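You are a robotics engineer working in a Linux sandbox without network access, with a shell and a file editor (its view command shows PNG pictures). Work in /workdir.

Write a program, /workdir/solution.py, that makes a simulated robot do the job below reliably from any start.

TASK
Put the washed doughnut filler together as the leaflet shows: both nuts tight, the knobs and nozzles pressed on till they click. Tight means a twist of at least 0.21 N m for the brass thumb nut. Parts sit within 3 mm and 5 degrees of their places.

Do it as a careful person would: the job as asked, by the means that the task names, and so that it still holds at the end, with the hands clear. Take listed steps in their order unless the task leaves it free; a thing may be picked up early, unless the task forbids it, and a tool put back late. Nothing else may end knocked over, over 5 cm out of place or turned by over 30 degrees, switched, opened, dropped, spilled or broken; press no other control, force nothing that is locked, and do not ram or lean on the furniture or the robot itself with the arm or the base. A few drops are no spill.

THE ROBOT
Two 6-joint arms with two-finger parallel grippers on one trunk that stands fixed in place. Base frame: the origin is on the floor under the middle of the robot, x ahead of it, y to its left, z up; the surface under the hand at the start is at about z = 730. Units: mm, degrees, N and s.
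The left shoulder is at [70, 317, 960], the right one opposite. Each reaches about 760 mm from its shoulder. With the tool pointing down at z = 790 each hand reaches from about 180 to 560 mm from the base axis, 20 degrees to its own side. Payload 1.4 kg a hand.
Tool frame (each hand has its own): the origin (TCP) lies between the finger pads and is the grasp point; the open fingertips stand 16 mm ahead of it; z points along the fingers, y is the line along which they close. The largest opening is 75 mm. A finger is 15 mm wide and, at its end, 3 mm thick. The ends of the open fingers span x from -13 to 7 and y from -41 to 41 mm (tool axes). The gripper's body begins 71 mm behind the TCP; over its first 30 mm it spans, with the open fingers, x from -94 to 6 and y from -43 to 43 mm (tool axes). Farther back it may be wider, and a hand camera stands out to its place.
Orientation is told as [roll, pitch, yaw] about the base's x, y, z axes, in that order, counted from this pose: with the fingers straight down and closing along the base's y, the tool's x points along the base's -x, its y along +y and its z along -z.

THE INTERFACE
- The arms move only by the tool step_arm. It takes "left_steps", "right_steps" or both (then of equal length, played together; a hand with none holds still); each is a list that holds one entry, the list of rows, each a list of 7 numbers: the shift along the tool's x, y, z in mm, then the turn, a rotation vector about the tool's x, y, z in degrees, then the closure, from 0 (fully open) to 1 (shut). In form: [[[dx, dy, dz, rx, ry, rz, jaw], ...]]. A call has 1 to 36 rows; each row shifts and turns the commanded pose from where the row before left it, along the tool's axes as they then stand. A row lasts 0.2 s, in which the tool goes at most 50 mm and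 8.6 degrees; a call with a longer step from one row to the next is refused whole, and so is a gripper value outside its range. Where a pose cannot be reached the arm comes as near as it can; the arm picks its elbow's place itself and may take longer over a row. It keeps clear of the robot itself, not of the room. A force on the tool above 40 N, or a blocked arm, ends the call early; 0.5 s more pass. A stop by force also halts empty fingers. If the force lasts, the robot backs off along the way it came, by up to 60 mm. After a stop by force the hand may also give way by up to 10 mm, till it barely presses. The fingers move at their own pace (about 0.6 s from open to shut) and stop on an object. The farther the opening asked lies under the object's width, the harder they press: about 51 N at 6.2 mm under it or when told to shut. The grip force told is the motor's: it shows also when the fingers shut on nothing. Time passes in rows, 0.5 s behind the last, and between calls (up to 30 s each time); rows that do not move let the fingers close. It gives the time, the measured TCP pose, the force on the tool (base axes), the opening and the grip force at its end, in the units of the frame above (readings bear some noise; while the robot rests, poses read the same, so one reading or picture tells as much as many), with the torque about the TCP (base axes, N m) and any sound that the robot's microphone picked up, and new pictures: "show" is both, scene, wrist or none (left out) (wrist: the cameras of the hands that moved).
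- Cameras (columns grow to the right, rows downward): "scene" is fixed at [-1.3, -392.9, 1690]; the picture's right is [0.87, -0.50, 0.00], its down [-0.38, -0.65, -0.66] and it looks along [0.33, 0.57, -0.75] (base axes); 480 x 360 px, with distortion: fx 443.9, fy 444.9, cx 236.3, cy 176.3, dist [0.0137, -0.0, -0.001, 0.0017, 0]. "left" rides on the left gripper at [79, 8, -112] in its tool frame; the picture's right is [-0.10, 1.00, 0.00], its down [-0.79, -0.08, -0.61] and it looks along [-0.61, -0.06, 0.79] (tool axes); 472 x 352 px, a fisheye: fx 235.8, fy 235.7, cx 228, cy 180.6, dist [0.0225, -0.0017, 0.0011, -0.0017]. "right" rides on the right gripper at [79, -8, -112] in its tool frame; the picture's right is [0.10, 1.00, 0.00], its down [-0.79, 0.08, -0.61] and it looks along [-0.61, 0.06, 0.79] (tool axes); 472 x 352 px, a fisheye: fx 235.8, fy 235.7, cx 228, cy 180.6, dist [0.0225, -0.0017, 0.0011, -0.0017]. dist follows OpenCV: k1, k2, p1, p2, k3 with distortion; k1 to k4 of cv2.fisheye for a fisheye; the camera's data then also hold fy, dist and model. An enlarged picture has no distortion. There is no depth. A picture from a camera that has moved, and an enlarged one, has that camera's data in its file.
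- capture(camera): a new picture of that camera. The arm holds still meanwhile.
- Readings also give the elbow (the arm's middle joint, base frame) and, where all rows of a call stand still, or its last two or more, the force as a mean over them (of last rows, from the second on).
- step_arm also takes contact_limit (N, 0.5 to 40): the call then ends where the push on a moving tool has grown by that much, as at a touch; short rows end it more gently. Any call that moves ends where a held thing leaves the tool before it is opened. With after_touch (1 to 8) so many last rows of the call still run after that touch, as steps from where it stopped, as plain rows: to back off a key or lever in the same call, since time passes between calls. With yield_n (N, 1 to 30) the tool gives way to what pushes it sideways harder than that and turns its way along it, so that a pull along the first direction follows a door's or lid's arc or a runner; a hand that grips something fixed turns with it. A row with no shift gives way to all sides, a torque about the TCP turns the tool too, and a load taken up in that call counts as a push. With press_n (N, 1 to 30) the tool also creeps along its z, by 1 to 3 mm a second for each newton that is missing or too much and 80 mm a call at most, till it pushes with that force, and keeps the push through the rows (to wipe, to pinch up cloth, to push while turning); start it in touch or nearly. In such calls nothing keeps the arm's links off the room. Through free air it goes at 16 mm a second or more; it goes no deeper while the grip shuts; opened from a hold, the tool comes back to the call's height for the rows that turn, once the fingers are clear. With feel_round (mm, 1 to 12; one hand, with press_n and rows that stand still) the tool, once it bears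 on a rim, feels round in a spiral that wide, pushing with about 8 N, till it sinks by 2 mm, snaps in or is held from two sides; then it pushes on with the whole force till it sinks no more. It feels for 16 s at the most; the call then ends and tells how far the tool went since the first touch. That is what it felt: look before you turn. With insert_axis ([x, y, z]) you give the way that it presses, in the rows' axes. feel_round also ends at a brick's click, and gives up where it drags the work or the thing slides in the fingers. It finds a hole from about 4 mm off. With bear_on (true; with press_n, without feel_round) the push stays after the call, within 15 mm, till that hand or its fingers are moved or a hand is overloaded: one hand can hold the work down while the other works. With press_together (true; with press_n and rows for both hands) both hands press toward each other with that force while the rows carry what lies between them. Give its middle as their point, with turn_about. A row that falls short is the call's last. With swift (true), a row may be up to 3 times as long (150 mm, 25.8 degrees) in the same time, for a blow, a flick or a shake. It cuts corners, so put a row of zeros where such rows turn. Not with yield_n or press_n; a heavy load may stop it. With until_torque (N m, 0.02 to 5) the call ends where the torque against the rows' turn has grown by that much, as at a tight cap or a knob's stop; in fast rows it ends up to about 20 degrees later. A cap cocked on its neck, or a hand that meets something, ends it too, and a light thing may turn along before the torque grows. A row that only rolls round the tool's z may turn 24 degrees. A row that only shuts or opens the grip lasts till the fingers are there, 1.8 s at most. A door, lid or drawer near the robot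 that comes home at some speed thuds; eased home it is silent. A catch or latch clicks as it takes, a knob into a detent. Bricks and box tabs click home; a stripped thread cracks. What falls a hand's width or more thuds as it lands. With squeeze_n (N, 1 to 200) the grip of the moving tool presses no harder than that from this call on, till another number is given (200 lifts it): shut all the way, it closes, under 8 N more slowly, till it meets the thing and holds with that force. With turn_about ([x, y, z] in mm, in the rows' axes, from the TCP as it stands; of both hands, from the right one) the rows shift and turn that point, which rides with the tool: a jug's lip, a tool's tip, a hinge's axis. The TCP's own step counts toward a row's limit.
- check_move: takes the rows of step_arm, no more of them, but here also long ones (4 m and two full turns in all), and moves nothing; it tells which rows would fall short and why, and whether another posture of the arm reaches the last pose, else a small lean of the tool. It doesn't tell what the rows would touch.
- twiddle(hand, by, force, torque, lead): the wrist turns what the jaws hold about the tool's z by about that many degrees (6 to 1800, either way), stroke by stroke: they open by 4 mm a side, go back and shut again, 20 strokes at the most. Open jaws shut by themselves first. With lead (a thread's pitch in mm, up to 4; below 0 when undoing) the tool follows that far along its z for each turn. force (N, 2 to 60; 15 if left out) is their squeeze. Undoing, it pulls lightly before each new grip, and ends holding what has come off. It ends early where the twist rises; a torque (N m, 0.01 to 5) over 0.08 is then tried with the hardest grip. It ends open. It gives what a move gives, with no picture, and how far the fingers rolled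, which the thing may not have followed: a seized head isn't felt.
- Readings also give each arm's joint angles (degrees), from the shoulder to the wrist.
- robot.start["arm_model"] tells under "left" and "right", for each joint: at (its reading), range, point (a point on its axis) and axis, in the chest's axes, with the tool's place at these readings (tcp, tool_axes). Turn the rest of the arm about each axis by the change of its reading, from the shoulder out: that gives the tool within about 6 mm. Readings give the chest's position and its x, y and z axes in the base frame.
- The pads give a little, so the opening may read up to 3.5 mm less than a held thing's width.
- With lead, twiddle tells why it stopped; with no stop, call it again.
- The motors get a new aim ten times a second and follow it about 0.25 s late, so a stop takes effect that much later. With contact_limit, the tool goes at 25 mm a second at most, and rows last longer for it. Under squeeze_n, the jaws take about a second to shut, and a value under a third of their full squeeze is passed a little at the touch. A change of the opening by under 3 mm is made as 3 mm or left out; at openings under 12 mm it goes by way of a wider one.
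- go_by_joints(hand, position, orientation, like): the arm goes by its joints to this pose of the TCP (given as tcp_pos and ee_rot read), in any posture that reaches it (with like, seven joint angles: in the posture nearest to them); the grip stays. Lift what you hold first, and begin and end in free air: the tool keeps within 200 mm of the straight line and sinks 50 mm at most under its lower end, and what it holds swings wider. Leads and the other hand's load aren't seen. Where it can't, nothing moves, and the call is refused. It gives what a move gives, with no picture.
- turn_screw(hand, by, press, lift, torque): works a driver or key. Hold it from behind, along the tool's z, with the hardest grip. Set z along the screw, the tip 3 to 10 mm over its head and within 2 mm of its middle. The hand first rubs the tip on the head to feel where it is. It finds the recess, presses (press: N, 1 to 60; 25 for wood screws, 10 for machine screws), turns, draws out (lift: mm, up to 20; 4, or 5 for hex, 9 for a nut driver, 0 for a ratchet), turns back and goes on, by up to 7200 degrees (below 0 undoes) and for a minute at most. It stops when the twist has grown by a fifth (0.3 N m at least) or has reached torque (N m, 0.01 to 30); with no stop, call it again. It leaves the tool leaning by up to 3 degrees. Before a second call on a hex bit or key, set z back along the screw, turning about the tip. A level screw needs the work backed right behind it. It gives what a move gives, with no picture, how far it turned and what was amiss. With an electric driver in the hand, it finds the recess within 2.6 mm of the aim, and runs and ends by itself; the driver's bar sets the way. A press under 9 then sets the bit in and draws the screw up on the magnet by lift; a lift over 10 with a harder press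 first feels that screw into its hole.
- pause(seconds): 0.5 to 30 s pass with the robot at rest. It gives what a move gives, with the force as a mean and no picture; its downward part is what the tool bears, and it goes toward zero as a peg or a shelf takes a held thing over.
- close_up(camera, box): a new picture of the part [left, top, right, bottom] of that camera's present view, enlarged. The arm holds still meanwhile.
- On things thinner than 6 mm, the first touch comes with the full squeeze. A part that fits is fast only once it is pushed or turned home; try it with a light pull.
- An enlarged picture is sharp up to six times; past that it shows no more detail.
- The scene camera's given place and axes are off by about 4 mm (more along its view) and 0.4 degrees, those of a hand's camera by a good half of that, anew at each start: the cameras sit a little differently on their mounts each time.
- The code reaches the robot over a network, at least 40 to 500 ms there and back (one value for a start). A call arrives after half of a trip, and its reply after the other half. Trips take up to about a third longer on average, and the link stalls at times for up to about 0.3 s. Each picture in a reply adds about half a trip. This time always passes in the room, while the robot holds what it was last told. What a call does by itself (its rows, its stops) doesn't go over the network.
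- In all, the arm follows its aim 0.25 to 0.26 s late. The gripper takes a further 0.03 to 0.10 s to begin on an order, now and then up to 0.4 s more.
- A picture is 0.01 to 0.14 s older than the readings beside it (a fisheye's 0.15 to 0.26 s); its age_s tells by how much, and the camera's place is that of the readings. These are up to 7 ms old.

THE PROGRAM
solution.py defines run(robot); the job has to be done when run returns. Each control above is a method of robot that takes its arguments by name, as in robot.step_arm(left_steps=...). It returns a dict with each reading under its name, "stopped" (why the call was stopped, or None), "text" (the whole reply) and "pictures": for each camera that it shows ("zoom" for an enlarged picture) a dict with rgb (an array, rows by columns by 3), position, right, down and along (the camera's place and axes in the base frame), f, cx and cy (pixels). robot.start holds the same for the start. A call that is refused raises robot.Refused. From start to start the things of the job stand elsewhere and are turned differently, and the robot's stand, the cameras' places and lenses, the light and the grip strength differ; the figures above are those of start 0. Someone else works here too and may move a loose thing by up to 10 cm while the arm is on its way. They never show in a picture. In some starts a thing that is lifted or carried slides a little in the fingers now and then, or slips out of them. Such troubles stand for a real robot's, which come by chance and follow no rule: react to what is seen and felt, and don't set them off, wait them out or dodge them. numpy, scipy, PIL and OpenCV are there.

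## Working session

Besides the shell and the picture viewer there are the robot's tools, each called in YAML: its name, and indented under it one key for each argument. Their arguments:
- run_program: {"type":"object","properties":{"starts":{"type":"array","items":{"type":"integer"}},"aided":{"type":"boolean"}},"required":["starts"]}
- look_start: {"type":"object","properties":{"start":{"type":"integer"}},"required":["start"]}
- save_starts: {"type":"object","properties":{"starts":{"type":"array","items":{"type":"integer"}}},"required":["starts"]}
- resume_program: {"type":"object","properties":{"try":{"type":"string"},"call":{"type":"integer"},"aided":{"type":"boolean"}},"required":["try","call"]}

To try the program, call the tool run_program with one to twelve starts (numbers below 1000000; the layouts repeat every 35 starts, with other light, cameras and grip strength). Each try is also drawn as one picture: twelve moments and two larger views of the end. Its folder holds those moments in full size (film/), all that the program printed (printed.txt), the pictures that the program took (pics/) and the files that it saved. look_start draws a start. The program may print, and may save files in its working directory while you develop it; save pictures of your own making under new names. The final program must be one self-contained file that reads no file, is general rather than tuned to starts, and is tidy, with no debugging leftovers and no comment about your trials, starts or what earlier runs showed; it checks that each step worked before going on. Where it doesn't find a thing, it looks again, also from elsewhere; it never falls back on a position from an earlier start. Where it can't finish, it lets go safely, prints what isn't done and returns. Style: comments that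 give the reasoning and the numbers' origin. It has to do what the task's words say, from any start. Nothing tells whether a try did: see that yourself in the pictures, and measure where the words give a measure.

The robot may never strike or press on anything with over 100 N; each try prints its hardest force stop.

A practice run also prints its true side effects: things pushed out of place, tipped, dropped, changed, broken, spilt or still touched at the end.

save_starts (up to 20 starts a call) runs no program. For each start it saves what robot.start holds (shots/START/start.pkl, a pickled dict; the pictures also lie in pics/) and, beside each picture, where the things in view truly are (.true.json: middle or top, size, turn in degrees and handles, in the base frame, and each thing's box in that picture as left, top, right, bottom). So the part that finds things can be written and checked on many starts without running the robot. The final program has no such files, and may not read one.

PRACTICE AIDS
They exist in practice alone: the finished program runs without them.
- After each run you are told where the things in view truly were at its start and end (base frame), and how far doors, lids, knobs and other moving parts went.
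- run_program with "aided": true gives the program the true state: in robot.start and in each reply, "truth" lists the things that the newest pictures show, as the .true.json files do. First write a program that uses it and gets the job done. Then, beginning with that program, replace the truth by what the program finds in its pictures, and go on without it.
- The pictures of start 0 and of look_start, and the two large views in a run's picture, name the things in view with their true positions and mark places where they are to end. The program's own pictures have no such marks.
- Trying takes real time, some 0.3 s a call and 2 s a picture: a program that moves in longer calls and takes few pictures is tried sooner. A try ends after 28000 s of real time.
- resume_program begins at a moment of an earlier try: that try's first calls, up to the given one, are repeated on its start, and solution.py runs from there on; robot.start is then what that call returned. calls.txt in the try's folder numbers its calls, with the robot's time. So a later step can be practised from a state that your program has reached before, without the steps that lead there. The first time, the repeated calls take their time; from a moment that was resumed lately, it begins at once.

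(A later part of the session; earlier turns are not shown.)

```bash
cd /workdir; cp -r src tmp/src_052; cp tmp/sol_dev.py solution.py; cat src/g_search.py; cat dev/harness.py
```

```text
# ---------------------------------------------------------------------------------------------
# Finding things: outlines are tried all over the bench, and the best few are fitted.
# ---------------------------------------------------------------------------------------------
def visible_outline(group, eye, most, others=()):
    """Up to `most` edge samples that a group of (shape, pose) shows to the eye, past other solids."""
    points, tangents = (np.concatenate(a) for a in zip(*[shape.outline(pose, eye) for shape, pose in group]))
    own = [solid for shape, pose in group for solid in shape.solids_at(pose)]
    seen = np.flatnonzero(in_sight([*others, *own], points, eye))
    seen = seen[np.linspace(0, len(seen) - 1, min(most, len(seen))).astype(int)]
    return points[seen], tangents[seen]


def peaks(scores, places, count, apart):
    """The indices of the best scores whose places are at least `apart` from each other."""
    scores, found = scores.copy(), []
    while len(found) < count and len(scores) and scores.max() > 0:
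        found.append(np.argmax(scores))
        scores[norm(places - places[found[-1]]) < apart] = 0
    return found


def find_fixture(scene, views, frames, xs, ys, share=0.37):
    """Look for the body, a tray (with what it holds) or the leaflet, within these ranges."""
    for view in views:
        view.pose = view.camera.pose
    places = lattice(np.arange(*xs, 6), np.arange(*ys, 6), [BENCH])
    places = places[np.any([view.shows(places) for view in views], 0)]
    if not len(places):
        return
    middle, yaws, votes = places.mean(0), np.arange(-24, 25, 4), []
    for yaw in yaws:
        frames[0].local = shift(middle) @ turn(Z, yaw)
        group = [(frame.shape, frame.pose) for frame in frames]
        sums, counts = np.sum([view.votes(*visible_outline(group, view.eye, 160), places - middle, 3)
                               for view in views], 0)
        votes.append(sums / np.maximum(160, counts.max()))
    votes, before, results = np.array(votes), scene.save(), []
    for i in peaks(votes.max(0) - 0.15, places, 3, 12):
        pose = shift(places[i]) @ turn(Z, yaws[votes[:, i].argmax()])
        scene.reset(frames[0], None, pose, (30, 30, 0.2, 0.05, 0.05, 6))
        tally = scene.fit(scene.things + frames, views, 8, 4)
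        matched, expected = sum(tally[frame] for frame in frames)
        note("fixture", frames[0].pose, votes[:, i].max(), matched, expected)
        # A true match finds about half of its edges, a false one under a third.
        if matched > share * expected and expected > 0.3 * sum(len(frame.shape.edges) for frame in frames):
            results.append((matched, scene.save()))
        scene.restore(before)
    if results:
        scene.restore(max(results, key=lambda result: result[0])[1])
        scene.things += frames
    for view in views:
        view.pose = view.camera.pose


def floor_at(solids, places):
    """The height of what a part would rest on at these places: the highest level top."""
    floor = np.full(len(places), BENCH)
    for frame, half, is_round in solids:
        if not is_round and frame[2, 2] > 0.99 and half[2] < 100:
            over = (np.abs((places - place_of(frame)) @ frame[:3, :2]) < half[:2]).all(1)
            floor[over] = np.maximum(floor[over], frame[2, 3] + half[2])
    return floor


def attitudes_of(kind):
    """The ways a part may lie, as (turn, whether it leans on something)."""
    ways = []
    for rest in kind.rests:
        upright = kind.is_round and abs(rest[2, 2]) > 0.5
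        yaws = [0] if upright else range(0, 360 if kind is NOZZLE else 180, 15)
        ways += [(turn(Z, yaw) @ rest, False) for yaw in yaws]
    if kind.is_round and kind is not BALL:
        ways += [(turn(Z, yaw) @ turn(Y, tilt), True)
                 for tilt, step in ((25, 45), (63, 24)) for yaw in range(0, 360, step)]
    return ways


def guesses(kind, views, solids, places):
    """For each place, the level and the leaning pose that the views support best, with scores."""
    floor = floor_at(solids, places)
    middles = np.column_stack([places[:, :2], floor + kind.size.min() / 2 + 0.3 * np.ptp(kind.size)])
    room = gap(solids, middles, 12)
    seen = np.array([(room > 0.3 * kind.size.min()) & view.shows(middles) & (norm(middles - view.eye) < 620)
                     for view in views])
    for row, view in zip(seen, views):
        row[row] = in_sight(solids, middles[row], view.eye)
    tints, busy = (np.sum(seen * values, 0) / np.maximum(seen.sum(0), 1) for values in (
        [view.tint(middles, kind.colour) for view in views], [view.busy(middles) for view in views]))
    wanted = (tints > (0.15 if kind.colour is GREY else 0.35)) & (busy > 0.04)
    raised = [solid for solid in solids if solid[1].max() < 400]
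    by_a_prop = np.abs(gap(raised, places + 8 * Z)) < 0.4 * kind.size.max()
    scores, poses = np.zeros((2, len(places))), shift([places, places])
    tiles = (places[:, :2] // 80) @ [1000, 1]
    for tile in np.unique(tiles[wanted]):
        cells = np.flatnonzero(wanted & (tiles == tile))
        middle = middles[cells].mean(0)
        merit = [row[cells].mean() / norm(view.eye - middle) ** 2 for row, view in zip(seen, views)]
        chosen = [i for i in np.argsort(merit)[-4:] if merit[i]]
        for attitude, leans in attitudes_of(kind):
            if leans and not by_a_prop[cells].any():
                continue
            spots = np.column_stack([places[cells, :2], floor[cells] + kind.height(attitude)])
            if leans:   # its low end is then on the bench
                spots[:, 2] = BENCH + kind.height(attitude)
            total = np.zeros((2, len(cells)))
            for i in chosen:
                outline = visible_outline([(kind.shape, shift(middle) @ attitude)], views[i].eye, 40)
                total += views[i].votes(*outline, spots - middle, 2) * seen[i, cells]
            score, row = total[0] / (total[1] + 20) * (by_a_prop[cells] | (not leans)), int(leans)
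            better = score > scores[row, cells]
            scores[row, cells[better]], poses[row, cells[better]] = score[better], shift(spots[better]) @ attitude
    return scores, poses


def likeness(scene, part, views, all_round=False):
    """How well the views bear out a part, from 0 to 1: by its edges, and by its colour.

    Print and patterns match any outline in part, so what matches as well beside it counts less.
    Any two straight edges match the sides of a round part, so its rims have to match as well.
    They also match rims that are seen edge on, so a free-lying small part has to match `all_round`.
    """
    others, skin, tints = scene.solids([part]), apply(part.pose, part.shape.skin), [[0.0]]
    matched, expected = np.zeros(3), np.array([8.0, 8, 3])    # of all samples, the rims', and the worst direction's
    for view in views:
        mask = scene.samples(view, [part], others + part.shape.solids_at(part.pose))[0]
        if mask.any():
            pixels, along, across = view.lines(*(a[mask] for a in part.shape.outline(part.pose, view.eye)))
            doubt = np.hypot(1.1, 0.45 * view.focal[0] / norm(view.eye - place_of(part.pose)))
            here, *beside = (view.edges_near((pixels + 5 * doubt * way[:2], along, across),
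                                             np.full(len(pixels), doubt))[1] for way in (0 * X, *circle(5)))
            is_rim = np.flatnonzero(mask) < (len(part.shape.edges) or np.inf)
            facing = (circle(12)[:6, :2] @ across.T) ** 4
            weights = view.fresh[view.cell(pixels)] * np.array([np.ones(len(pixels)), is_rim, *facing])
            hits, counts = weights @ (here - 0.8 * np.mean(beside, 0)), weights.sum(1)
            rows = [0, 1, 2 + np.argmin(hits[2:] / (counts[2:] + 3))]
            matched, expected = matched + hits[rows], expected + counts[rows]
        tints.append(view.tint(skin[view.shows(skin) & in_sight(others, skin, view.eye)], part.kind.colour))
    shares = matched / expected * [1, 1.6, 2]
    return shares[:2 + all_round].min() * min(1, 0.2 + 1.5 * np.concatenate(tints).mean())


PLAIN = 0.17   # seen from close by, a part has a likeness of 0.25 or more, and an empty place under 0.1


def can_rest(part, solids):
    """Whether a part is outside all solids and, if it is not level, has something to lean on."""
    hull = apply(part.pose, part.shape.hull)
    gaps, tilt = gap(solids, hull), angle(part.pose[:3, 2], Z)
    leans = part.kind is not BALL and abs((tilt + 45) % 90 - 45) > 13
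    sunk = 7.5 if part.kind in SMALL else 5    # a small part fits into the trays' pockets, 5 mm deep
    return -sunk < gaps.min() < 6 and (not leans or gaps[hull[:, 2] > hull[:, 2].min() + 7].min() < 6)


# Doubts about a part: in its holder, somehow in a hole, askew in one, lying level, or leaning.
SEATED, SUNK, ASKEW = (0.7, 0.7, 0.3, 0.5, 0.5, 0.5), (1.5, 1.5, 3, 3, 3, 2), (3, 3, 3, 6, 6, 6)
LEVEL, LEANING = (3, 3, 1, 1, 1, 8), (4, 4, 4, 10, 10, 10)


def nearest(views, solids, point):
    """The five views that show a point best."""
    def coarseness(view):
        return (norm(view.eye - point) + 300 * (not in_sight(solids, point, view.eye))) / view.focal[0]
    return sorted((view for view in views if view.shows(point)), key=coarseness)[:5]


def settle(scene, part, pose, doubt, views, widest=3):
    """Fit a part from a guess at how it lies. Gives its likeness."""
    solids = scene.solids([part])
    views = nearest(views, solids, place_of(pose))
    scene.set_down(part, pose, doubt)
    scene.fit([part], views, 6, widest)
    return likeness(scene, part, views, part.kind in SMALL) * (doubt in (SUNK, ASKEW) or can_rest(part, solids))


def likely_starts(scene, part, views, shifts, turns, count):
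    """Of the poses in its parent that these shifts and turns give a part, those that the views support best."""
    turned, others = nudge(part.local, np.hstack([0 * turns, turns]), place_of(part.local)), scene.solids([part])
    votes = np.zeros((len(turns), 1)) - 0.2 * norm(shifts)    # along a line of sight, the least shift is to win
    for view in views:
        for i, local in enumerate(turned):
            outline = visible_outline([(part.shape, part.base @ local)], view.eye, 120, others + view.screens)
            votes[i] += view.votes(*outline, shifts @ part.base[:3, :3].T, 3 if view.fisheye is None else 2)[0]
    return [shift(shifts[i]) @ turned[votes[:, i].argmax()] for i in peaks(votes.max(0), shifts, count, 2)]


def refit(scene, part, doubt, views, shifts, turns=np.zeros((1, 3))):
    """Fit a part from where it is expected and from the likeliest other poses. Gives its likeness."""
    before, expected, results = scene.save(), part.local, []
    enlarged = [view for view in views if view.fisheye is None]
    for local in [expected, *likely_starts(scene, part, enlarged, shifts, turns, 4)]:
        scene.reset(part, part.parent, local, doubt)
        samples = scene.fit([part], views, 6, 5)[part][1]
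        # The farther from the expected pose, the better it has to match, the more so with few samples.
        moved = norm(twist_between(expected, part.local, place_of(expected)) * [1, 1, 1, 0.4, 0.4, 0.4])
        results.append((likeness(scene, part, views), moved * (0.006 + 0.5 / (samples + 10)), scene.save()))
        scene.restore(before)
    score, _, state = max(results, key=lambda result: result[0] - result[1])
    scene.restore(state)
    for view in views:
        view.pose = view.camera.pose
    note("refit", part, [r[0] for r in results] + [-likeness(scene, part, [view]) for view in enlarged], enlarged)
    return max(score, likeness(scene, part, [view for view in views if not view.screens]))


def blot(scene, part, views, point):
    """The middle of the space near a point that has a small part's colour in all views, if there is one."""
    solids, points = scene.solids([part]), point + lattice(*[range(-30, 31, 3)] * 3)
    points = points[gap(solids, points, 5) > -3]
    votes = np.zeros(len(points))
    for view in nearest(views, solids, point):
        seen = view.shows(points) & in_sight(solids, points, view.eye)
        votes[seen] += np.where(view.tint(points[seen], part.kind.colour) > 0.4, 1, -np.inf)
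    points = points[votes > 1]
    if len(points) * 3 ** 3 > 0.15 * part.kind.size.prod():    # a third of the part or more
        return np.median(points, 0)


def find_any_way(scene, part, views, middle, chance):
    """How a small part may lie whose middle is known to some 2 mm, as (likeness, pose, doubt)."""
    found = []
    for _ in range(5 if part.kind is BALL else 160):
        pose = shift(chance.normal(middle, 1.5)) @ turn(Z, chance.uniform(0, 360)) @ turn(Y, chance.uniform(0, 180))
        found.append((0.85 * settle(scene, part, pose, LEANING, views, 12), part.pose, LEANING))
    return sorted(found, key=lambda item: -item[0])[:5]


def find_near(scene, part, views, pose, doubt, chance):
    """How a part may lie that is only roughly at this pose, as (likeness, pose, doubt)."""
    scene.set_down(part, pose, doubt)
    # Turns that move the part's ends by some 14 mm, many of them about one axis alone.
    turns = chance.normal(0, min(25, 1600 / part.kind.size.max()), (120, 3)) * (chance.random((120, 3)) < 0.6)
    shifts = lattice(*[range(-27, 28, 3) if doubt is ASKEW else range(-12, 13, 2)] * 2, (-10, -5, 0, 5))
    starts = likely_starts(scene, part, nearest(views, scene.solids([part]), place_of(pose))[:4], shifts, turns, 3)
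    return [(0.85 * settle(scene, part, part.base @ local, doubt, views), part.pose, doubt) for local in starts]


def find_part(scene, part, views, places, tries):
    """Where such a part may lie, as (likeness, pose, doubt)."""
    scores, poses = guesses(part.kind, views, scene.solids([part]), places)
    apart, found = 0.7 * part.kind.size.min(), []
    for i in peaks(scores.max(0) - 0.1, places, tries, apart):
        near = np.flatnonzero(norm(places - places[i]) < apart)
        for row, doubt, credit in (0, LEVEL, 1), (1, LEANING, 0.85):   # a free fit flatters
            j = near[scores[row, near].argmax()]
            if scores[row, j] > 0.6 * scores[:, i].max():
                for pose in [poses[row, j], poses[row, j] @ turn(X, 180)][:len(part.kind.rests)]:
                    found.append((credit * settle(scene, part, pose, doubt, views), part.pose, doubt))
    return found


"""Runs the sources with logging and checkpoints; resumes from a checkpoint when the robot starts mid-way."""
import os; os.environ['OMP_NUM_THREADS']='1'; os.environ['OPENBLAS_NUM_THREADS']='1'
import sys,glob,pickle,time,traceback,json,shutil
import numpy as np, cv2
cv2.setNumThreads(1)
np.set_printoptions(precision=2,suppress=True,linewidth=200)
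T0=time.time()
def P(v,k): return v
for f in sorted(glob.glob(os.environ.get('SRC','/workdir/src')+'/*.py')): exec(compile(open(f).read(),f,'exec'))
G=dict(globals())
IDS={id(v):('g',k) for k,v in G.items() if isinstance(v,(Shape,Kind)) or k in('LEVEL','LEANING','SEATED','SUNK','ASKEW')}
for k,v in G.items():
    if isinstance(v,Kind): IDS[id(v.shape)]=('s',k)
S=type('S',(),dict(robot=None,job=None,n=0,f=None,pics=0,t=0))
class Pk(pickle.Pickler):
    def persistent_id(s,o):
        if isinstance(o,Rob): return ('r',0)
        if isinstance(o,Grasp):
            for k,v in G.items():
                if isinstance(v,Kind) and any(o is g for g in grasps_of(v)): return ('gr',(k,list(grasps_of(v)).index(o)))
        return IDS.get(id(o))
class Up(pickle.Unpickler):
    def persistent_load(s,p): return S.robot if p[0]=='r' else G[p[1]] if p[0]=='g' else grasps_of(G[p[1][0]])[p[1][1]] if p[0]=='gr' else G[p[1]].shape
class Replay:
    """Gives back a run's replies in order, whatever is asked."""
    Refused=KeyError
    def __init__(s,d): s.f=open(d+'/log.pkl','rb'); s.start=s.next()[2]
    def next(s):
        n,k,r=pickle.load(s.f)
        for p in r['pictures'].values(): p['rgb']=cv2.imdecode(p['rgb'],1)
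        return n,k,r
    def __getattr__(s,n):
        def f(**k):
            m,_,r=s.next(); assert m==n,(m,n); return r
        return f
def replay(d,ck=None):
    """A job on a replayed run, from its start or from a checkpoint of that same run."""
    d=glob.glob('/workdir/runs/'+d)[0]; rp=Replay(d); S.robot=Rob(rp); S.n=0
    if ck is None: S.job=Job(S.robot); return S.job
    job=restore(d+'/ck_%s.pkl'%ck); first=int(open(d+'/dev.log').readline().split()[0]) if rp.start.get('time_s',1)>0 else 0
    for _ in range(S.n-first): pickle.load(rp.f)
    return job
class Rob:
    def __init__(s,r):
        s.r=r; s.start=r.start; s.Refused=r.Refused; s.f=None if isinstance(r,Replay) else open('log.pkl','wb'); s.dump('start',{},r.start)
    def dump(s,n,k,r):
        if not s.f: return
        r=dict(r); r['pictures']={c:{**p,'rgb':cv2.imencode('.png',p['rgb'])[1]} for c,p in r.get('pictures',{}).items()}
        pickle.dump((n,k,r),s.f); s.f.flush()
    def __getattr__(s,n):
        def f(**k):
            r=getattr(s.r,n)(**k); s.dump(n,k,r); S.n+=1; S.t=r.get('time_s',S.t)
            o={a:b for a,b in k.items() if not a.endswith('_steps') and a not in('camera','box','squeeze_n','position','orientation','hand','swift','until_torque')}
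            if o or r.get('stopped'): log('  call',n,o,'STOP' if r.get('stopped') else '',r.get('stopped') or '',extra(r))
            elif n=='step_arm' and extra(r).split(' F=')[0].strip(' |'): log('  call',n,extra(r))
            return r
        return f
def extra(r):
    skip=('time_s','left_','right_','chest','left joints','right joints','stopped')
    h='left'
    return ' | '.join(l for l in r['text'].split('\n') if not l.startswith(skip))+(' F=%s T=%s w=%s'%(r.get(h+'_mean force',r.get(h+'_contact_force')),r.get(h+'_wrist_torque'),r.get(h+'_grip_width')) if 'time_s' in r else '')
def log(*a):
    if S.f: print('%4d %4.0f %3.0f %4.0f'%(S.n,S.t,time.process_time(),time.time()-T0),*a,file=S.f,flush=True)
    else: print(*a)
def overlay(view,scene,things,sc=2,im=None,col=(0,255,0)):
    if im is None:
        im=cv2.resize(view.image,None,fx=sc,fy=sc,interpolation=cv2.INTER_CUBIC); m=cv2.resize(view.clear,None,fx=sc,fy=sc,interpolation=0)==0; im[m]=im[m]*.8+[0,0,30]
    if not things: return im
    sol=scene.solids(things)+[s for t in things for s in t.shape.solids_at(t.pose)]
    for t,m in zip(things,scene.samples(view,things,sol)):
        if not m.any(): continue
        p,tg=(a[m] for a in t.shape.outline(t.pose,view.eye)); u,al,ac=view.lines(p,tg)
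        for a,b in zip(u,al):
            q=(a+.5)*sc-.5; cv2.line(im,tuple(np.round((q-1.2*b)*16).astype(int)),tuple(np.round((q+1.2*b)*16).astype(int)),col,1,cv2.LINE_AA,4)
    return im
def fmt(x):
    if isinstance(x,Frame): return '%s%s'%(x.kind.name if hasattr(x,'kind') else 'frame',fmt(x.pose))
    if isinstance(x,np.ndarray) and x.shape==(4,4): return '(%.1f,%.1f,%.1f|z %.2f,%.2f,%.2f|x %.2f,%.2f,%.2f)'%(*place_of(x),*x[:3,2],*x[:3,0])
    if isinstance(x,(float,np.floating)): return '%.2f'%x
    if isinstance(x,(list,tuple)): return '['+' '.join(fmt(y) for y in x)+']'
    if isinstance(x,(dict,View)): return ''
    return str(x)
def snap(view,things,tag=''):
    if not S.f: return
    os.makedirs('ov',exist_ok=True)
    cv2.imwrite('ov/%04d%s.jpg'%(S.n,tag),overlay(view,S.job.scene,things,1.5)[...,::-1],[1,88])
def note(what,*a):
    if what=='look':
        arm,view,things,m,e=a; snap(view,things); log('  look',arm.side[0],'f%d'%view.focal[0],'%.2f of %d'%(m/(e+1e-9),e)); return
    if what=='inspect':
        [snap(v,[Frame(None,a[2],None,a[0].shape)],'i'+'s'*i) for i,v in enumerate(a[-1])]; log(what,a[0].kind.name,fmt(a[1]),fmt(a[2])); return
    if what=='refit':
        [snap(v,[a[0]],'r'+'s'*i) for i,v in enumerate(a[-1])]; log('  refit',fmt(a[0]),fmt(a[1])); return
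    if what=='view': snap(a[0],a[1],'v'); return
    log(what,*[fmt(x) for x in a])
def checkpoint(job,name):
    for v in job.views: v.maps={}
    views=job.views
    if name!='prepared': job.views=[]
    with open('ck_%s.pkl'%name,'wb') as f: Pk(f).dump((S.n,job))
    job.views=views
    r=job.left.reply
    json.dump([S.n,S.t,r['left_tcp_pos']],open('ck_%s.json'%name,'w'))
    log('CHECKPOINT',name,'call',S.n)
def upgrade(job):
    job.left.other,job.right.other=job.right,job.left
    for a in job.left,job.right: a.snags=getattr(a,"snags",np.zeros((0,6)))
    for a in job.left,job.right:
        if not hasattr(a,'chance'): a.chance=np.random.default_rng(0)
def restore(path):
    S.n,job=Up(open(path,'rb')).load(); S.job=job
    if 'SRC' in os.environ: return job
    upgrade(job)
    if len(job.scene.cov)<Scene.SIZE: n=len(job.scene.cov); c=np.zeros((Scene.SIZE,)*2); c[:n,:n]=job.scene.cov; job.scene.cov=c
    if not hasattr(job,'watcher'):
        r=type('R',(),dict(start=Replay(os.path.dirname(path)).start)); job.watcher=Watcher(r,job.scene,(job.left,job.right)); job.watcher.robot=S.robot
        for a in job.left,job.right: a.margin=0.8; a.lens.screens=[]
        for p in job.parts: p.has_fallen=False
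        for v in job.views: v.screens=[]
    if not hasattr(job.watcher,'mount'):
        sc=job.scene; w=job.watcher; n=len(sc.cov); c=np.zeros((Scene.SIZE,)*2); c[:n,:n]=sc.cov; sc.cov=c
        w.scene=sc; w.mount=w.camera; w.camera=sc.add(w.mount,np.eye(4),w.WOBBLE); w.lens.camera=w.camera
    if not hasattr(job.left.lens,'whole'):
        for a in job.left,job.right:
            l=a.lens; l.whole=np.zeros_like(l.clear); l.whole[4:-4,4:-4]=1; l.whole&=norm(np.indices(l.clear.shape).T-l.centre[::-1]).T<1.13*l.focal[0]
    return job
def run(robot,body):
    S.robot=robot=Rob(robot); S.f=open('dev.log','w'); job=None
    if robot.start.get('time_s',1)>0:
        want=json.load(open('/workdir/dev/resume.json')); start=os.getcwd().split('start')[-1].split('_')[0]
        job=restore(want[start]); log('resumed',want[start])
    try:
        if job is None:
            job=S.job=Job(robot); job.persist(None,job.prepare); checkpoint(job,'prepared')
        body(job)
    except Exception:
        log(traceback.format_exc()); print(traceback.format_exc()[-400:])
```

run_program:
  starts: [318,329]

```text
start 318: the program ran to its end; ended at 1137 s after 608 calls; force stops 0; side effects: none; picture: runs/052_start318/film.png
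truly, at the start (base frame, mm): red valve ball middle [385.0, 658.0, 739.0], turned -14.0 degrees; steel barrel middle [282.0, 601.0, 760.0], turned 58.0 degrees; white piston middle [578.0, 582.0, 796.0], turned -87.0 degrees; steel barrel middle [413.0, 385.0, 760.0], turned -10.0 degrees; white piston middle [581.0, 528.0, 796.0], turned -87.0 degrees; red valve ball middle [289.0, 347.0, 739.0], turned 117.0 degrees; steel barrel middle [544.0, 683.0, 760.0], turned -29.0 degrees; white piston middle [584.0, 473.0, 796.0], turned -87.0 degrees; grey clamp plate middle [422.0, -72.0, 760.0], turned -5.0 degrees; red press bar middle [416.0, -140.0, 760.0], turned -5.0 degrees; black knob middle [413.0, 573.0, 763.0], turned -87.0 degrees; white nozzle middle [334.0, 9.0, 750.0], turned -95.0 degrees; black knob middle [416.0, 518.0, 762.0], turned -87.0 degrees; white nozzle middle [339.0, 64.0, 750.0], turned -95.0 degrees; black knob middle [419.0, 463.0, 762.0], turned -87.0 degrees; white nozzle middle [473.0, 53.0, 750.0], turned -95.0 degrees
truly, at the end (base frame, mm): steel barrel middle [474.0, 274.0, 827.0], turned 73.0 degrees; white piston middle [578.0, 582.0, 796.0], turned -87.0 degrees; steel barrel middle [474.0, 330.0, 827.0], turned -56.0 degrees; white piston middle [581.0, 528.0, 796.0], turned -87.0 degrees; steel barrel middle [475.0, 221.0, 827.0], turned -46.0 degrees; white piston middle [345.0, 187.0, 790.0], turned -135.0 degrees; grey clamp plate middle [474.0, 275.0, 859.0], turned -90.0 degrees; red press bar middle [416.0, -140.0, 760.0], turned -5.0 degrees; black knob middle [413.0, 573.0, 763.0], turned -87.0 degrees; white nozzle middle [334.0, 9.0, 750.0], turned -95.0 degrees; black knob middle [416.0, 518.0, 762.0],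 turned -87.0 degrees; white nozzle middle [339.0, 64.0, 750.0], turned -95.0 degrees; black knob middle [419.0, 463.0, 762.0], turned -87.0 degrees; white nozzle middle [473.0, 53.0, 750.0], turned -95.0 degrees; brass thumb nut middle [475.0, 377.0, 880.0], turned -47.0 degrees; brass thumb nut middle [535.0, 130.0, 744.0], turned 5.0 degrees
Traceback (most recent call last):
  File "/workdir/dev/harness.py", line 135, in run
    body(job)
    ~~~~^^^^^
  File "solution.py", line 8, in body
    log('STEP',i,name); job.persist(seat,action); job.done=i+1
                        ~~~~~~~~~~~^^^^^^^^^^^^^
  File "/workdir/src/k_job.py", line 383, in persist
    raise Mishap(mishap) from None
harness.Mishap: the nut is not where it was

start 329: the program ran to its end; ended at 1632 s after 972 calls; force stops 0; side effects: none; picture: runs/052_start329/film.png
truly, at the start (base frame, mm): red valve ball middle [616.0, 538.0, 739.0], turned 84.0 degrees; steel barrel middle [599.0, 419.0, 760.0], turned 7.0 degrees; white piston middle [512.0, 581.0, 796.0], turned -88.0 degrees; red valve ball middle [233.0, 565.0, 739.0], turned 36.0 degrees; steel barrel middle [355.0, 408.0, 760.0], turned -143.0 degrees; white piston middle [514.0, 527.0, 796.0], turned -88.0 degrees; red valve ball middle [229.0, 278.0, 739.0], turned 151.0 degrees; steel barrel middle [476.0, 666.0, 760.0], turned 34.0 degrees; white piston middle [515.0, 472.0, 796.0], turned -88.0 degrees; grey clamp plate middle [394.0, -77.0, 760.0], turned -1.0 degrees; red press bar middle [392.0, -145.0, 760.0], turned -1.0 degrees; black knob middle [347.0, 577.0, 763.0], turned -88.0 degrees; white nozzle middle [302.0, -1.0, 750.0], turned -91.0 degrees; black knob middle [349.0, 522.0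, 762.0], turned -88.0 degrees; white nozzle middle [303.0, 54.0, 750.0], turned -91.0 degrees; black knob middle [350.0, 467.0, 762.0], turned -88.0 degrees
truly, at the end (base frame, mm): steel barrel middle [424.0, 220.0, 827.0], turned 53.0 degrees; white piston middle [424.0, 220.0, 861.0], turned -165.0 degrees; steel barrel middle [424.0, 275.0, 827.0], turned 112.0 degrees; white piston middle [424.0, 275.0, 860.0], turned 150.0 degrees; steel barrel middle [425.0, 330.0, 827.0], turned -56.0 degrees; white piston middle [424.0, 330.0, 860.0], turned -31.0 degrees; grey clamp plate middle [424.0, 275.0, 859.0], turned 90.0 degrees; red press bar middle [424.0, 275.0, 902.0], turned -90.0 degrees; black knob middle [424.0, 220.0, 921.0], turned -59.0 degrees; white nozzle middle [353.0, 330.0, 780.0], turned -90.0 degrees; black knob middle [424.0, 330.0, 921.0], turned -30.0 degrees; white nozzle middle [353.0, 220.0, 780.0], turned -90.0 degrees; black knob middle [424.0, 275.0, 921.0], turned -30.0 degrees; white nozzle middle [353.0, 275.0, 781.0], turned -90.0 degrees; brass thumb nut middle [425.0, 173.0, 873.0], turned 174.0 degrees; brass thumb nut middle [425.0, 377.0, 873.0], turned 154.0 degrees
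all done
```

```bash
cd /workdir; grep -n "STEP" runs/052_start318/dev.log | tail -3; W=170 ./lg 52 318 280 480 | head -120
```

```text
391: 341  555  98  628 STEP 7 put on a nut
448: 394  636 112  732 STEP 8 put on a nut
715:    log('STEP',i,name); job.persist(seat,action); job.done=i+1
283 refit barrel(550,683,760|z 0,-0.01,1.00) [0.44 0.44 0.41 0.07 0.43 -0.46]
286 refit barrel(552,683,760|z 0,-0.01,1.00) [0.19 0.38 0.22 0.19 0.12 -0.38]
286 pick barrel(552,683,760|z 0,-0.01,1.00) (545,681,780|z 0.62,0.18,-0.77) [ 2.13 -0.37 0.02 0.28 0.17 0.05] 20
290 gripped 34.60 36
295 refit barrel(473,217,853|z -0.04,0,1.00) [0.23 0.24 0.36 0.24 0.23 -0.36 -0.26]
298 refit barrel(479,218,839|z 0.02,0,1.00) [0.54 0.54 0.30 0.13 0.11 -0.43 -0.61]
298 inhand [ 0.41 0.03 -4.56 -0.05 -1.29 0.04] 10.76
301 tap [0. 0. 0.] [ 0.25 0.34 10.42] [-1.71 -0.2 2.72] [1.00 -0.60 -0.60]
302 slide 2 [-1.16 -0.29 1.14] 0.35 [-3.20 0.90 1.50]
303 slide 5 [-0.98 0.16 0.72] 0.16 [-0.90 -1.40 5.70]
310 refit barrel(480,218,827|z -0.01,0,1.00) [0.39 0.36 0.37 0.28 0.39 -0.13 -0.44]
310 ends barrel(480,218,827|z -0.01,0,1.00) 0 0.10
310 placed [0.16 0.02 0.51] 0.50
310 STEP 6 put on a plate
310 plan left False 0.40 plate(425,-75,760|z 0,0,1.00) (-0,-5,6|z 0,0.34,-0.94) (480,273,858|z 0,0,1.00)
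315 refit plate(424,-75,760|z 0,0,1.00) [0.58 0.58 0.58 0.58 0.58 -0.54 -0.35]
315 pick plate(424,-75,760|z 0,0,1.00) (418,-75,766|z 0.34,-0.03,-0.94) [-1.03 0.13 0.06 -0.01 -0.21 -0.1 ] 8.50
321 gripped 49.80 50
326 refit plate(483,276,900|z -0.01,-0.01,1.00) [0.45 0.44 0.45 0.45 0.43 -0.52 -0.38]
329 refit plate(481,273,893|z 0,0,1.00) [0.47 0.47 0.42 0.48 0.46 -0.49 -0.44]
329 inhand [ 0.67 0.09 1.12 -0.14 0.3 0.01] 6.82
331 tap [0. 0. 0.] [ 0.54 -0.43 31.88] [-0.9 -0.32 20.01] [3.70 -0.70 -3.30]
332 slide 2 [-0.37 0.24 4.6 ] 0.16 [0.50 -0.10 -1.80]
333 slide 2 [ 0.03 -0.06 0.5 ] 0.16 [3.70 1.90 1.50]
334 slide 2 [0.03 0.45 0.31] 0.08 [1.00 0.50 2.30]
335 slide 6 [-0.36 0.95 -0.19] 0.07 [0.20 0.10 5.30]
341 refit plate(480,274,859|z 0,0,1.00) [0.42 0.43 0.49 0.46 0.42 -0.53 -0.43]
341 placed [0.03 1.38 0.85] 0.13
341 STEP 7 put on a nut
341 plan left True 8.81 nut(574,89,743|z 0.80,0.60,0) (-8,0,-2|z 0.87,0,0.50) (350,304,744|z 0.50,0.87,0)
345 refit nut(574,89,744|z 0.80,0.59,0) [0.37 0.35 0.38 0.21 0.13 -0.30]
345 pick nut(574,89,744|z 0.80,0.59,0) (572,87,752|z 0.40,0.30,-0.86) [-0.17 0.06 0.07 -0.01 0.01 -0.59] 6.84
351 gripped 27.80 28
356 refit nut(351,308,756|z 0.49,0.87,-0.03) [0.26 0.25 0.29 0.33 0.25 -0.33 -0.22]
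359 refit nut(348,302,749|z 0.50,0.86,-0.01) [0.33 0.33 0.33 0.25 0.19 -0.37 -0.15]
359 inhand [-2.84 0.05 2.71 -0. 1.72 -0.01] 7.74
368 refit nut(345,301,744|z 0.50,0.87,0) [0.03 0.31 0.27 0.27 0.19 -0.27 -0.19]
368 plan left False 2.94 nut(345,301,744|z 0.50,0.87,0) (-11,0,5|z 0.94,0,-0.34) (480,375,880|z 0,0,1.00)
373 refit nut(345,302,743|z 0.50,0.87,0) [0.37 0.37 0.32 0.24 0.30 -0.47 -0.23]
373 pick nut(345,302,743|z 0.50,0.87,0) (346,308,754|z 0.04,-0.42,-0.91) [ 0.74 0.57 -0.41 0.04 -0.02 -0.23] 1.99
377 gripped 26.90 28
382 refit nut(478,375,904|z 0.01,0,1.00) [0.54 0.54 0.52 0.41 0.27 -0.48 -0.11]
384 refit nut(479,375,894|z 0,0,1.00) [0.48 0.48 0.41 0.47 0.21 -0.48]
384 inhand [-0.4 0.06 -1.11 -0.01 0.45 0.04] 9.46
386 tap [0. 0. 0.] [0.27 0.29 9.85] [-0.34 0.24 0.19] [0.70 1.10 0.50]
387 slide 2 [-0.25 0.31 -0.16] 0.24 [-0.90 1.10 3.80]
388 slide 3 [-0.35 0.2 -0.44] 0.16 [-1.90 0.30 4.80]
394 refit nut(481,376,881|z 0,0.01,1.00) [0.48 0.50 0.49 0.48 0.49 -0.54 -0.50]
394 placed [0.78 0.98 0.8 ] 0.38
394 STEP 8 put on a nut
394 plan right True 9.55 nut(539,127,744|z 0.09,-1.00,-0.01) (7,0,8|z -0.77,0,-0.64) (349,124,743|z -0.50,-0.87,0)
399 refit nut(538,127,744|z 0.09,-1.00,-0.01) [0.43 0.43 0.42 0.37 0.26 -0.42 -0.53]
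404 refit nut(539,128,744|z 0.09,-1.00,-0.01) [0.12 0.11 0.10 0.08 0.04 -0.01 -0.41]
404 MISHAP the nut is not where it was
404 scan 82 4 0.01 0
417 inspect nut [0.34 0.04 0.04 0.04 0.34] (540,123,744|z -0.09,1.00,0)
421 refit nut(540,123,743|z -0.09,1.00,0) [0.33 0.33 0.33 0.30 0.21 -0.33 -0.35]
421 ends nut(540,123,743|z -0.09,1.00,0) 1 0.23
424 refit nut(540,128,743|z 0.09,-1.00,-0.01) [0.51 0.51 0.51 0.51 0.49 -0.55 -0.53]
424 plan right True 10.92 nut(540,128,743|z 0.09,-1.00,-0.01) (7,0,8|z -0.77,0,-0.64) (349,125,743|z 0,-1.00,0)
429 refit nut(539,128,744|z 0.09,-1.00,-0.01) [0.43 0.43 0.43 0.32 0.29 -0.39 -0.53]
434 refit nut(540,129,744|z 0.09,-1.00,-0.01) [0.13 0.14 0.11 0.09 0.01 -0.02 -0.47]
434 MISHAP the nut is not where it was
434 scan 84 5 0.02 0.01
449 inspect nut [0.04 -0.02 0.04 0.07 0.35 0.49 -0.02 0.05 0.07 0.01 0.49] (540,128,744|z 0.08,-1.00,-0.01)
453 refit nut(540,129,743|z 0.09,-1.00,-0.01) [0.53 0.53 0.52 0.53 0.51 -0.57 -0.54]
453 ends nut(540,129,743|z 0.09,-1.00,-0.01) 0 0.21
453 plan right True 12.79 nut(540,129,743|z 0.09,-1.00,-0.01) (7,0,8|z -0.77,0,-0.64) (350,125,743|z 0,-1.00,0)
458 refit nut(540,129,744|z 0.09,-1.00,-0.01) [0.44 0.44 0.43 0.33 0.27 -0.40 -0.52]
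463 refit nut(539,129,744|z 0.09,-1.00,-0.01) [0.14 0.14 0.15 0.10 0.02 -0.04 -0.44]
463 MISHAP the nut is not where it was
463 scan 83 5 0 0
478 inspect nut [0.35 0.01 0.01 0.01 0.35] (540,124,744|z -0.09,1.00,-0.01)
```

```bash
cd /workdir; grep -e MISHAP -e STEP -e push -e room runs/052_start329/dev.log | cut -c1-150 | head -70
```

```text
  84  159  54  179 STEP 0 put on a ball
 106  197  57  211 STEP 1 put on a ball
 126  222  59  235 STEP 2 put on a ball
 126  222  60  236 room [[1 piston(516.3,525.1,795.6|z -0.00,-0.00,1.00|x 1.00,0.02,0.00)]]
 181  304  70  326 STEP 3 put on a barrel
 207  345  75  374 STEP 4 put on a barrel
 237  393  81  428 STEP 5 put on a barrel
 266  439  85  477 STEP 6 put on a plate
 298  487  89  538 STEP 7 put on a nut
 325  531  93  582 STEP 8 put on a nut
 352  578  97  632 STEP 9 run a nut down
 413  712  98  769 STEP 10 run a nut down
 477  848  99  917 STEP 11 tighten a nut
 514  920 100 1063 STEP 12 tighten a nut
 550  983 100 1168 STEP 13 tighten a nut
 563 1002 101 1197 STEP 14 put on a piston
 597 1050 106 1267 STEP 15 put on a piston
 632 1108 111 1339 STEP 16 put on a piston
 664 1159 117 1404 STEP 17 put on a bar
 695 1207 121 1467 STEP 18 put on a knob
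 725 1251 127 1530 STEP 19 put on a knob
 756 1295 132 1592 STEP 20 put on a knob
 784 1336 137 1651 STEP 21 put on a nozzle
 832 1413 147 1736 STEP 22 put on a nozzle
 901 1521 170 1873 STEP 23 put on a nozzle
```

```bash
cd /workdir; cat tmp/sh.py; ls runs/052_start318/ov | sed -n '/0395/,/0410/p' | head -30; ls runs/052_start318/ov | grep -e ^039 -e ^040; sed -n 448,475p runs/052_start318/dev.log | cut -c1-200
```

```text
import sys,glob,cv2,numpy as np
# sh.py run first last [cols] [scale]
run=glob.glob('/workdir/runs/%03d_start%s'%(int(sys.argv[1].split(':')[0]),(sys.argv[1].split(':')+['*'])[1]))[0]
sel=sys.argv[2]
fs=sorted(glob.glob(run+'/ov/*.jpg'))
def keep(f):
    b=f.split('/')[-1][:-4]; n=int(b[:4])
    if sel=='i': return b.endswith('i')
    for p in sel.split(','):
        a=p.split('-')
        if int(a[0])<=n<=int(a[-1]): return True
fs=[f for f in fs if keep(f)]
cols=int(sys.argv[3]) if len(sys.argv)>3 else 3; w=int(sys.argv[4]) if len(sys.argv)>4 else 500
ims=[]
for f in fs:
    im=cv2.imread(f); s=w/im.shape[1]; im=cv2.resize(im,None,fx=s,fy=s,interpolation=cv2.INTER_AREA); im=cv2.convertScaleAbs(im,alpha=1.25)
    cv2.putText(im,f.split('/')[-1][:-4],(4,16),0,.55,(0,255,255),2); ims.append(im)
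h=max(i.shape[0] for i in ims); ims=[np.pad(i,((0,h-i.shape[0]),(0,w-i.shape[1]),(0,0))) for i in ims]
while len(ims)%cols: ims.append(ims[0]*0)
cv2.imwrite('/workdir/tmp/s.png',np.vstack([np.hstack(ims[i:i+cols]) for i in range(0,len(ims),cols)]))
0392.jpg
0393.jpg
0394.jpg
0394r.jpg
0394rs.jpg
0397.jpg
0398.jpg
0399.jpg
0399r.jpg
0399rs.jpg
0402.jpg
0403.jpg
0404.jpg
0404r.jpg
0404rs.jpg
0407.jpg
0409.jpg
 394  636 112  732 STEP 8 put on a nut
 394  636 118  738 plan right True 9.55 nut(539.2,127.4,744.4|z 0.09,-1.00,-0.01|x -0.00,0.01,-1.00) (7.3,0.0,8.6|z -0.77,0.00,-0.64|x -0.64,0.00,0.77) (349.3,124.2,743.9|z -0.50,-0.87,0.00|x -0.00,-0
 395  643 118  743 travel 0 682.79 682.79
 397  648 118  747   look l f235 0.64 of 411
 398  648 119  748   look l f715 0.40 of 81
 399  648 119  749   look s f2785 0.49 of 169
 399  648 119  749   refit nut(538.9,127.4,744.2|z 0.09,-1.00,-0.01|x -0.00,0.01,-1.00) [0.43 0.43 0.42 0.37 0.26 -0.42 -0.53]
 399  648 119  749 travel 0 512.38 531.58
 400  654 119  753 travel 0 639.93 639.93
 402  659 120  759   look r f235 0.25 of 351
 403  659 120  760   look r f1018 0.31 of 22
 404  659 120  761   look s f2785 0.50 of 152
 404  659 120  761   refit nut(539.5,128.6,744.2|z 0.09,-1.00,-0.01|x -0.00,0.01,-1.00) [0.12 0.11 0.10 0.08 0.04 -0.01 -0.41]
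 404  659 120  761 MISHAP the nut is not where it was 
 404  659 121  762 scan 82 4 0.01 0.00
 404  659 121  762 travel 0 635.10 635.10
 405  666 121  766 travel 0 400.94 400.94
 407  669 121  770   look l f235 0.59 of 1134
 407  669 121  770 travel 0 507.50 507.50
 409  673 121  774   look l f235 0.49 of 1054
 409  673 121  774 travel 0 83.03 83.03
 411  675 121  776   look l f235 0.51 of 622
 411  675 122  776 travel 0 250.16 250.16
 413  681 122  781   look l f235 0.62 of 497
 413  681 128  788 travel 0 72.45 72.45
 415  690 129  793   look l f235 0.58 of 417
 417  690 129  794   look s f2785 0.51 of 176
 417  690 130  795 inspect nut [0.34 0.04 0.04 0.04 0.34] (540.1,123.5,744.1|z -0.09,1.00,-0.00|x 0.00,-0.00,-1.00)
```

```bash
cd /workdir; cat src/j_hands.py
```

```text
# ---------------------------------------------------------------------------------------------
# Taking parts and putting them in their places
# ---------------------------------------------------------------------------------------------
IN_HAND = (2, 0.3, 2, 0.5, 3, 0.5)   # between the pads a part may slide and pitch, but little else


class Seat:
    """A place for a part, in the body's frame, with z as the way out.

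    The part goes in by `depth`, is slid on with up to `force`, and is let go `short` of its place.
    A resting place is a seat without any of these, where the part may lie any way up.
    """

    def __init__(self, kind, local, depth=0.0, force=0.0, short=0.0, attitude=np.eye(4), cost=0):
        self.kind, self.local, self.attitude, self.cost = kind, local, attitude, cost
        self.depth, self.force, self.short = depth, force, short
        self.part, self.needs_click = None, kind in (KNOB, NOZZLE)


class Hands(Bench):
    def mouth(self, seat):
        return self.body.pose @ seat.local

    def above(self, seat, height, off=(0, 0)):
        """The pose of a part at a height over its seat."""
        return self.mouth(seat) @ shift((*off, height)) @ seat.attitude

    def offset(self, part, seat):
        """Where a part is, counted from its seat."""
        return place_of(inverse(self.mouth(seat)) @ part.pose)

    def skew(self, part, seat):
        goal = self.above(seat, 0)
        return norm(turn_of(inverse(self.spun_like(part, goal)) @ part.pose))

    def is_in(self, part, seat):
        """Whether a part has gone into its seat, if not all the way."""
        *off, height = self.offset(part, seat)
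        return seat.depth and norm(off) < 4.5 and height < seat.depth - 3 and self.skew(part, seat) < 8

    @staticmethod
    def spun_like(part, goal):
        """Of all poses that look like the goal, the one that the part comes to by the least turn."""
        pose = part.pose
        if part.kind is BALL:
            wanted = pose.copy()
        elif part.kind.is_round:
            wanted = swing(pose[:3, 2], goal[:3, 2]) @ pose
        else:
            wanted = min(goal @ part.kind.spins, key=lambda spun: norm(turn_of(inverse(spun) @ pose)))
        wanted[:3, 3] = place_of(goal)
        return wanted

    def aim(self, arm, goal):
        """The tool pose that brings the held part to a pose."""
        return self.spun_like(arm.load, goal) @ inverse(arm.load.local)

    def release_height(self, arm, seat):
        """A ball that has slid up between the pads is let go that much higher, or the fingers would jam."""
        slid = place_of(arm.load.pose) - place_of(arm.hand.pose @ inverse(arm.load.grasp.pose))
        return seat.short + max(slid[2], 0) * (seat.kind is BALL and seat.depth > 0)

    def seat_efforts(self, arm, part, seat, grasps, wanted=True):
        # Between the spigots and the robot's own stand, the hand has to make do with less room.
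        ahead, back_off = (7, 25) if seat.kind is NOZZLE and seat.depth else (12, BACK_OFF)
        way_out, solids = (seat.depth - seat.short + ahead) * self.mouth(seat)[:3, 2], self.scene.solids([part])
        return efforts(arm, self.above(seat, seat.short) @ part.kind.spins, grasps, way_out, solids, wanted, back_off)

    def pick(self, arm, part, grasp, tool, doubt):
        """Go to a part, see just where it is, and grip it."""
        arm.grip(grasp.opening)
        skin, eye = apply(part.pose, part.shape.skin), place_of(tool @ shift(-BACK_OFF * Z) @ arm.camera.local)
        hidden = doubt is not SUNK and in_sight(self.scene.solids([part]), skin, eye).mean() < 0.4
        if hidden or doubt is not SUNK and angle(eye - place_of(part.pose), Z) > 55:
            self.look_over(part, doubt)
            doubt = SEATED    # known that well now
        arm.travel(tool @ shift(-BACK_OFF * Z))
        if hidden:
            self.look(arm)
        else:
            self.confirm(arm, part, doubt)
        spins = part.pose @ part.kind.spins @ grasp.pose
        planned = tool  # dev
        tool = spins[np.argmin(norm(turn_of(inverse(spins) @ tool)))]
        room = arm.gaps(arm.readings_for(tool), grasp.opening, self.scene.solids([part])).min()
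        note("pick", part, tool, twist_between(planned, tool, place_of(tool)), room)
        if room < -1:
            raise Mishap(f"the {part.kind.name} lies otherwise than it seemed")
        arm.settle(tool @ shift(-25 * Z), 3)
        try:
            arm.settle(tool, 1.3)
            arm.grip(0)
            note("gripped", arm.opening, grasp.width)
            if not -min(5, 0.6 * grasp.width) < arm.opening - grasp.width < 2.5:
                raise Mishap(f"the fingers missed the {part.kind.name}")
        except Mishap:
            arm.back_off(max(grasp.opening, arm.opening + 8))
            raise
        arm.load, part.grasp, part.gripped = part, grasp, arm.opening
        # The pads centre and square the part between them; along them it stays where it was.
        off = place_of(inverse(arm.hand.pose) @ part.pose) - place_of(inverse(grasp.pose))
        self.scene.reset(part, arm.hand, shift(off * [1, 0, 1]) @ inverse(grasp.pose), IN_HAND)

    def look_close(self, arm, seat, slide=4):
        """Enlarged looks at the held part and its seat. The part may have slid and pitched that far."""
        part = arm.load
        poses = np.array([part.pose, self.above(seat, seat.depth / 2)])
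        points, steps = apply(poses, part.shape.hull).reshape(-1, 3), np.arange(-slide, slide + 0.1, 0.8)
        views = [self.look(arm, points, [part]), *self.side_views(part, points)]
        pitches = np.outer(range(-slide, slide + 1, 4), Y)
        return refit(self.scene, part, IN_HAND, views, lattice(steps, [0], steps), pitches)

    def bring(self, arm, seat):
        """Carry the held part to just before its seat, and see how it lies in the fingers."""
        part = arm.load
        costs, tools = self.seat_efforts(arm, part, seat, [part.grasp])
        if not np.isfinite(costs[0]):
            raise Mishap(f"the {part.kind.name} cannot be brought there as it is held")
        ahead = np.outer(np.add((16, 13, 10, 7), seat.depth - seat.short), self.mouth(seat)[:3, 2])
        arm.travel(arm.first_free(shift(ahead) @ tools[0]))
        self.look(arm, without=[part])
        plain = PLAIN * part.kind.is_round    # the fingers hide most of a slab's edges
        if self.look_close(arm, seat, 12) < plain:
            self.look_close(arm, seat, 24)
        hovers = [self.aim(arm, self.above(seat, seat.depth + more)) for more in (7, 5.5, 4)]
        arm.glide(arm.first_free(np.array(hovers)), 8)
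        if self.look_close(arm, seat) < plain and seat.depth:
            raise Mishap(f"the {part.kind.name} is not held as it seemed")
        goal = self.aim(arm, self.above(seat, self.release_height(arm, seat)))
        room = arm.gaps(arm.readings_for(goal), arm.opening, self.scene.solids([part])).min()
        note("inhand", twist_between(inverse(part.grasp.pose), part.local, place_of(part.local)), room)
        if room < -3:
            raise Mishap(f"the {part.kind.name} has slid too far in the fingers")

    def lean(self, arm, tool, force, point, pace):
        """Send the tool to a pose, and have it push on from there with a force at a point."""
        goal, onward = arm.readings_for(np.array([tool, shift(4 * unit(force)) @ tool]))
        arm.steer([goal + arm.sag() + (3 * (onward - goal)).clip(-FRICTION, FRICTION) + arm.give(force, point)], pace)

    def push(self, arm, seat, height, force, pace=4, off=(0, 0)):
        """Push the held part toward a height over its seat. Gives the height that it gets to."""
        inward = -self.mouth(seat)[:3, 2]
        tip = place_of(arm.load.pose) + seat.kind.size[2] / 2 * inward
        self.lean(arm, self.aim(arm, self.above(seat, height, off)), force * inward, tip, pace)
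        return self.offset(arm.load, seat)[2]

    def enter(self, arm, seat):
        """Tap the held part lightly on its seat's mouth, at and round the aim, till it goes in."""
        top = seat.depth
        for count, off in enumerate([0 * X] * 2 + [*(1.3 * circle(4)), 0 * X, *(2.4 * circle(6))]):
            if count in (2, 6):
                self.look_close(arm, seat)
            arm.settle(self.aim(arm, self.above(seat, top + 2.5, off[:2])), 0.8, 3)
            hover = self.offset(arm.load, seat)  # dev
            height = self.push(arm, seat, seat.depth - 4, 1.5, off=off[:2])
            if seat.depth - 3.5 <= height < seat.depth - 1:    # it may be in, and only rubbing
                height = self.push(arm, seat, seat.depth - 5, min(seat.force, 5), off=off[:2])
            note("tap", off, hover, self.offset(arm.load, seat), arm.reply["left_contact_force"])
            if height < seat.depth - 3.5:
                return
            top = max(seat.depth, height)
            arm.glide(self.aim(arm, self.above(seat, top + 6)))
        if seat.kind is KNOB and arm.load.has_fallen:    # its ends look much alike
            arm.load.local = arm.load.local @ turn(X, 180)
        raise Mishap(f"the {seat.kind.name} does not go in")

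    def slide(self, arm, seat):
        """Push the held part on, harder whenever it stops, up to the seat's force."""
        force, height = 2, self.offset(arm.load, seat)[2]
        while True:
            before, height = height, self.push(arm, seat, max(height - 10, min(height, seat.short) - 1), force, 6)
            note("slide", force, self.offset(arm.load, seat), self.skew(arm.load, seat), arm.reply["left_contact_force"])
            if before - height < 3 or height < -3:
                if force >= seat.force:
                    break
                force = min(force + 4, seat.force)
        if seat.kind is NUT and height < -6.5:    # only its boss takes the thread
            arm.load.local = arm.load.local @ shift(5 * Z) @ turn(X, 180)
            raise Mishap("the nut is upside down")
        # Any part is seen to in the next look, but a nozzle that is not on up to its catch would fall off.
        if seat.kind is NOZZLE and seat.depth:
            self.look_close(arm, seat)
            if self.offset(arm.load, seat)[2] > seat.short + 2:    # it has slid in the fingers instead
                self.push(arm, seat, seat.short - 1, seat.force, 6)
                self.look_close(arm, seat)
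            height = self.offset(arm.load, seat)[2]
            note("on", self.offset(arm.load, seat), self.skew(arm.load, seat))
        if height > seat.short + (4 if seat.kind is NOZZLE else 9):
            raise Mishap(f"the {seat.kind.name} sticks on its way in")

    def click(self, arm, seat, point):
        """Thrust at a part that the hand bears on, till it clicks. That takes some 15 N."""
        clicks = arm.clicks
        for force in 13, 17, 21:
            if arm.clicks == clicks:
                arm.thrust(-force * self.mouth(seat)[:3, 2], point)
                note("thrust", force, arm.clicks - clicks, arm.hand.pose)
        seat.needs_click = arm.clicks == clicks

    def prod(self, arm, part, seat):
        """Click a nozzle home with the flat back of a finger, where a grip has no room to do it."""
        inward, pose = -self.mouth(seat)[:3, 2], self.above(seat, self.offset(part, seat)[2])
        costs, tools = efforts(arm, pose @ part.kind.spins, PRODS, -12 * inward, self.scene.solids([part]))
        if not np.isfinite(costs.min()):
            raise Mishap("there is no room to push the nozzle")
        tool, tip = tools[costs.argmin()], place_of(pose) - part.kind.size[2] / 2 * inward
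        note("prod", costs, tool)
        if arm.gaps(arm.joints, 0, self.scene.solids()).min() < 3:    # the nozzle is still between the fingers
            self.go_to_see((apply(pose, part.shape.skin), Z), within=part, stay=False)
        arm.grip(0, 20)
        arm.travel(shift(-12 * inward) @ tool @ shift(-25 * Z))
        self.look(arm)
        arm.settle(shift(-6 * inward) @ tool, 2)
        try:
            self.lean(arm, tool, 3 * inward, tip, 6)
            touch = twist_between(tool, arm.hand.pose, tip)[:3]
            note("touch", touch)
            if touch @ inward > 9:
                raise Mishap("the finger missed the nozzle")
            self.click(arm, seat, tip)
        finally:
            arm.glide(shift(-12 * inward) @ tool)
            arm.glide(shift(-12 * inward) @ tool @ shift(-25 * Z))

    def put(self, arm, seat):
        """Put the held part in a seat and let go of it."""
        part = arm.load
        if not self.is_in(part, seat):
            self.bring(arm, seat)
            if seat.force:
                self.enter(arm, seat)
        if seat.force:
            self.slide(arm, seat)
            if part.kind is KNOB and seat.needs_click:
                self.click(arm, seat, place_of(part.pose))
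        else:
            arm.settle(self.aim(arm, self.above(seat, self.release_height(arm, seat) or 2.5)), 1.5)
            if not seat.short:   # till the bench takes its weight
                self.push(arm, seat, -0.5, part.kind.weight + 0.3)
        self.scene.set_down(part, self.above(seat, seat.short * bool(seat.force)), SUNK)
        arm.load, part.lie = None, LEVEL
        arm.back_off(part.grasp.opening)
```

```bash
cd /workdir; python tmp/sh.py 52:318 402-404 3 500
```

```text
(no output)
```

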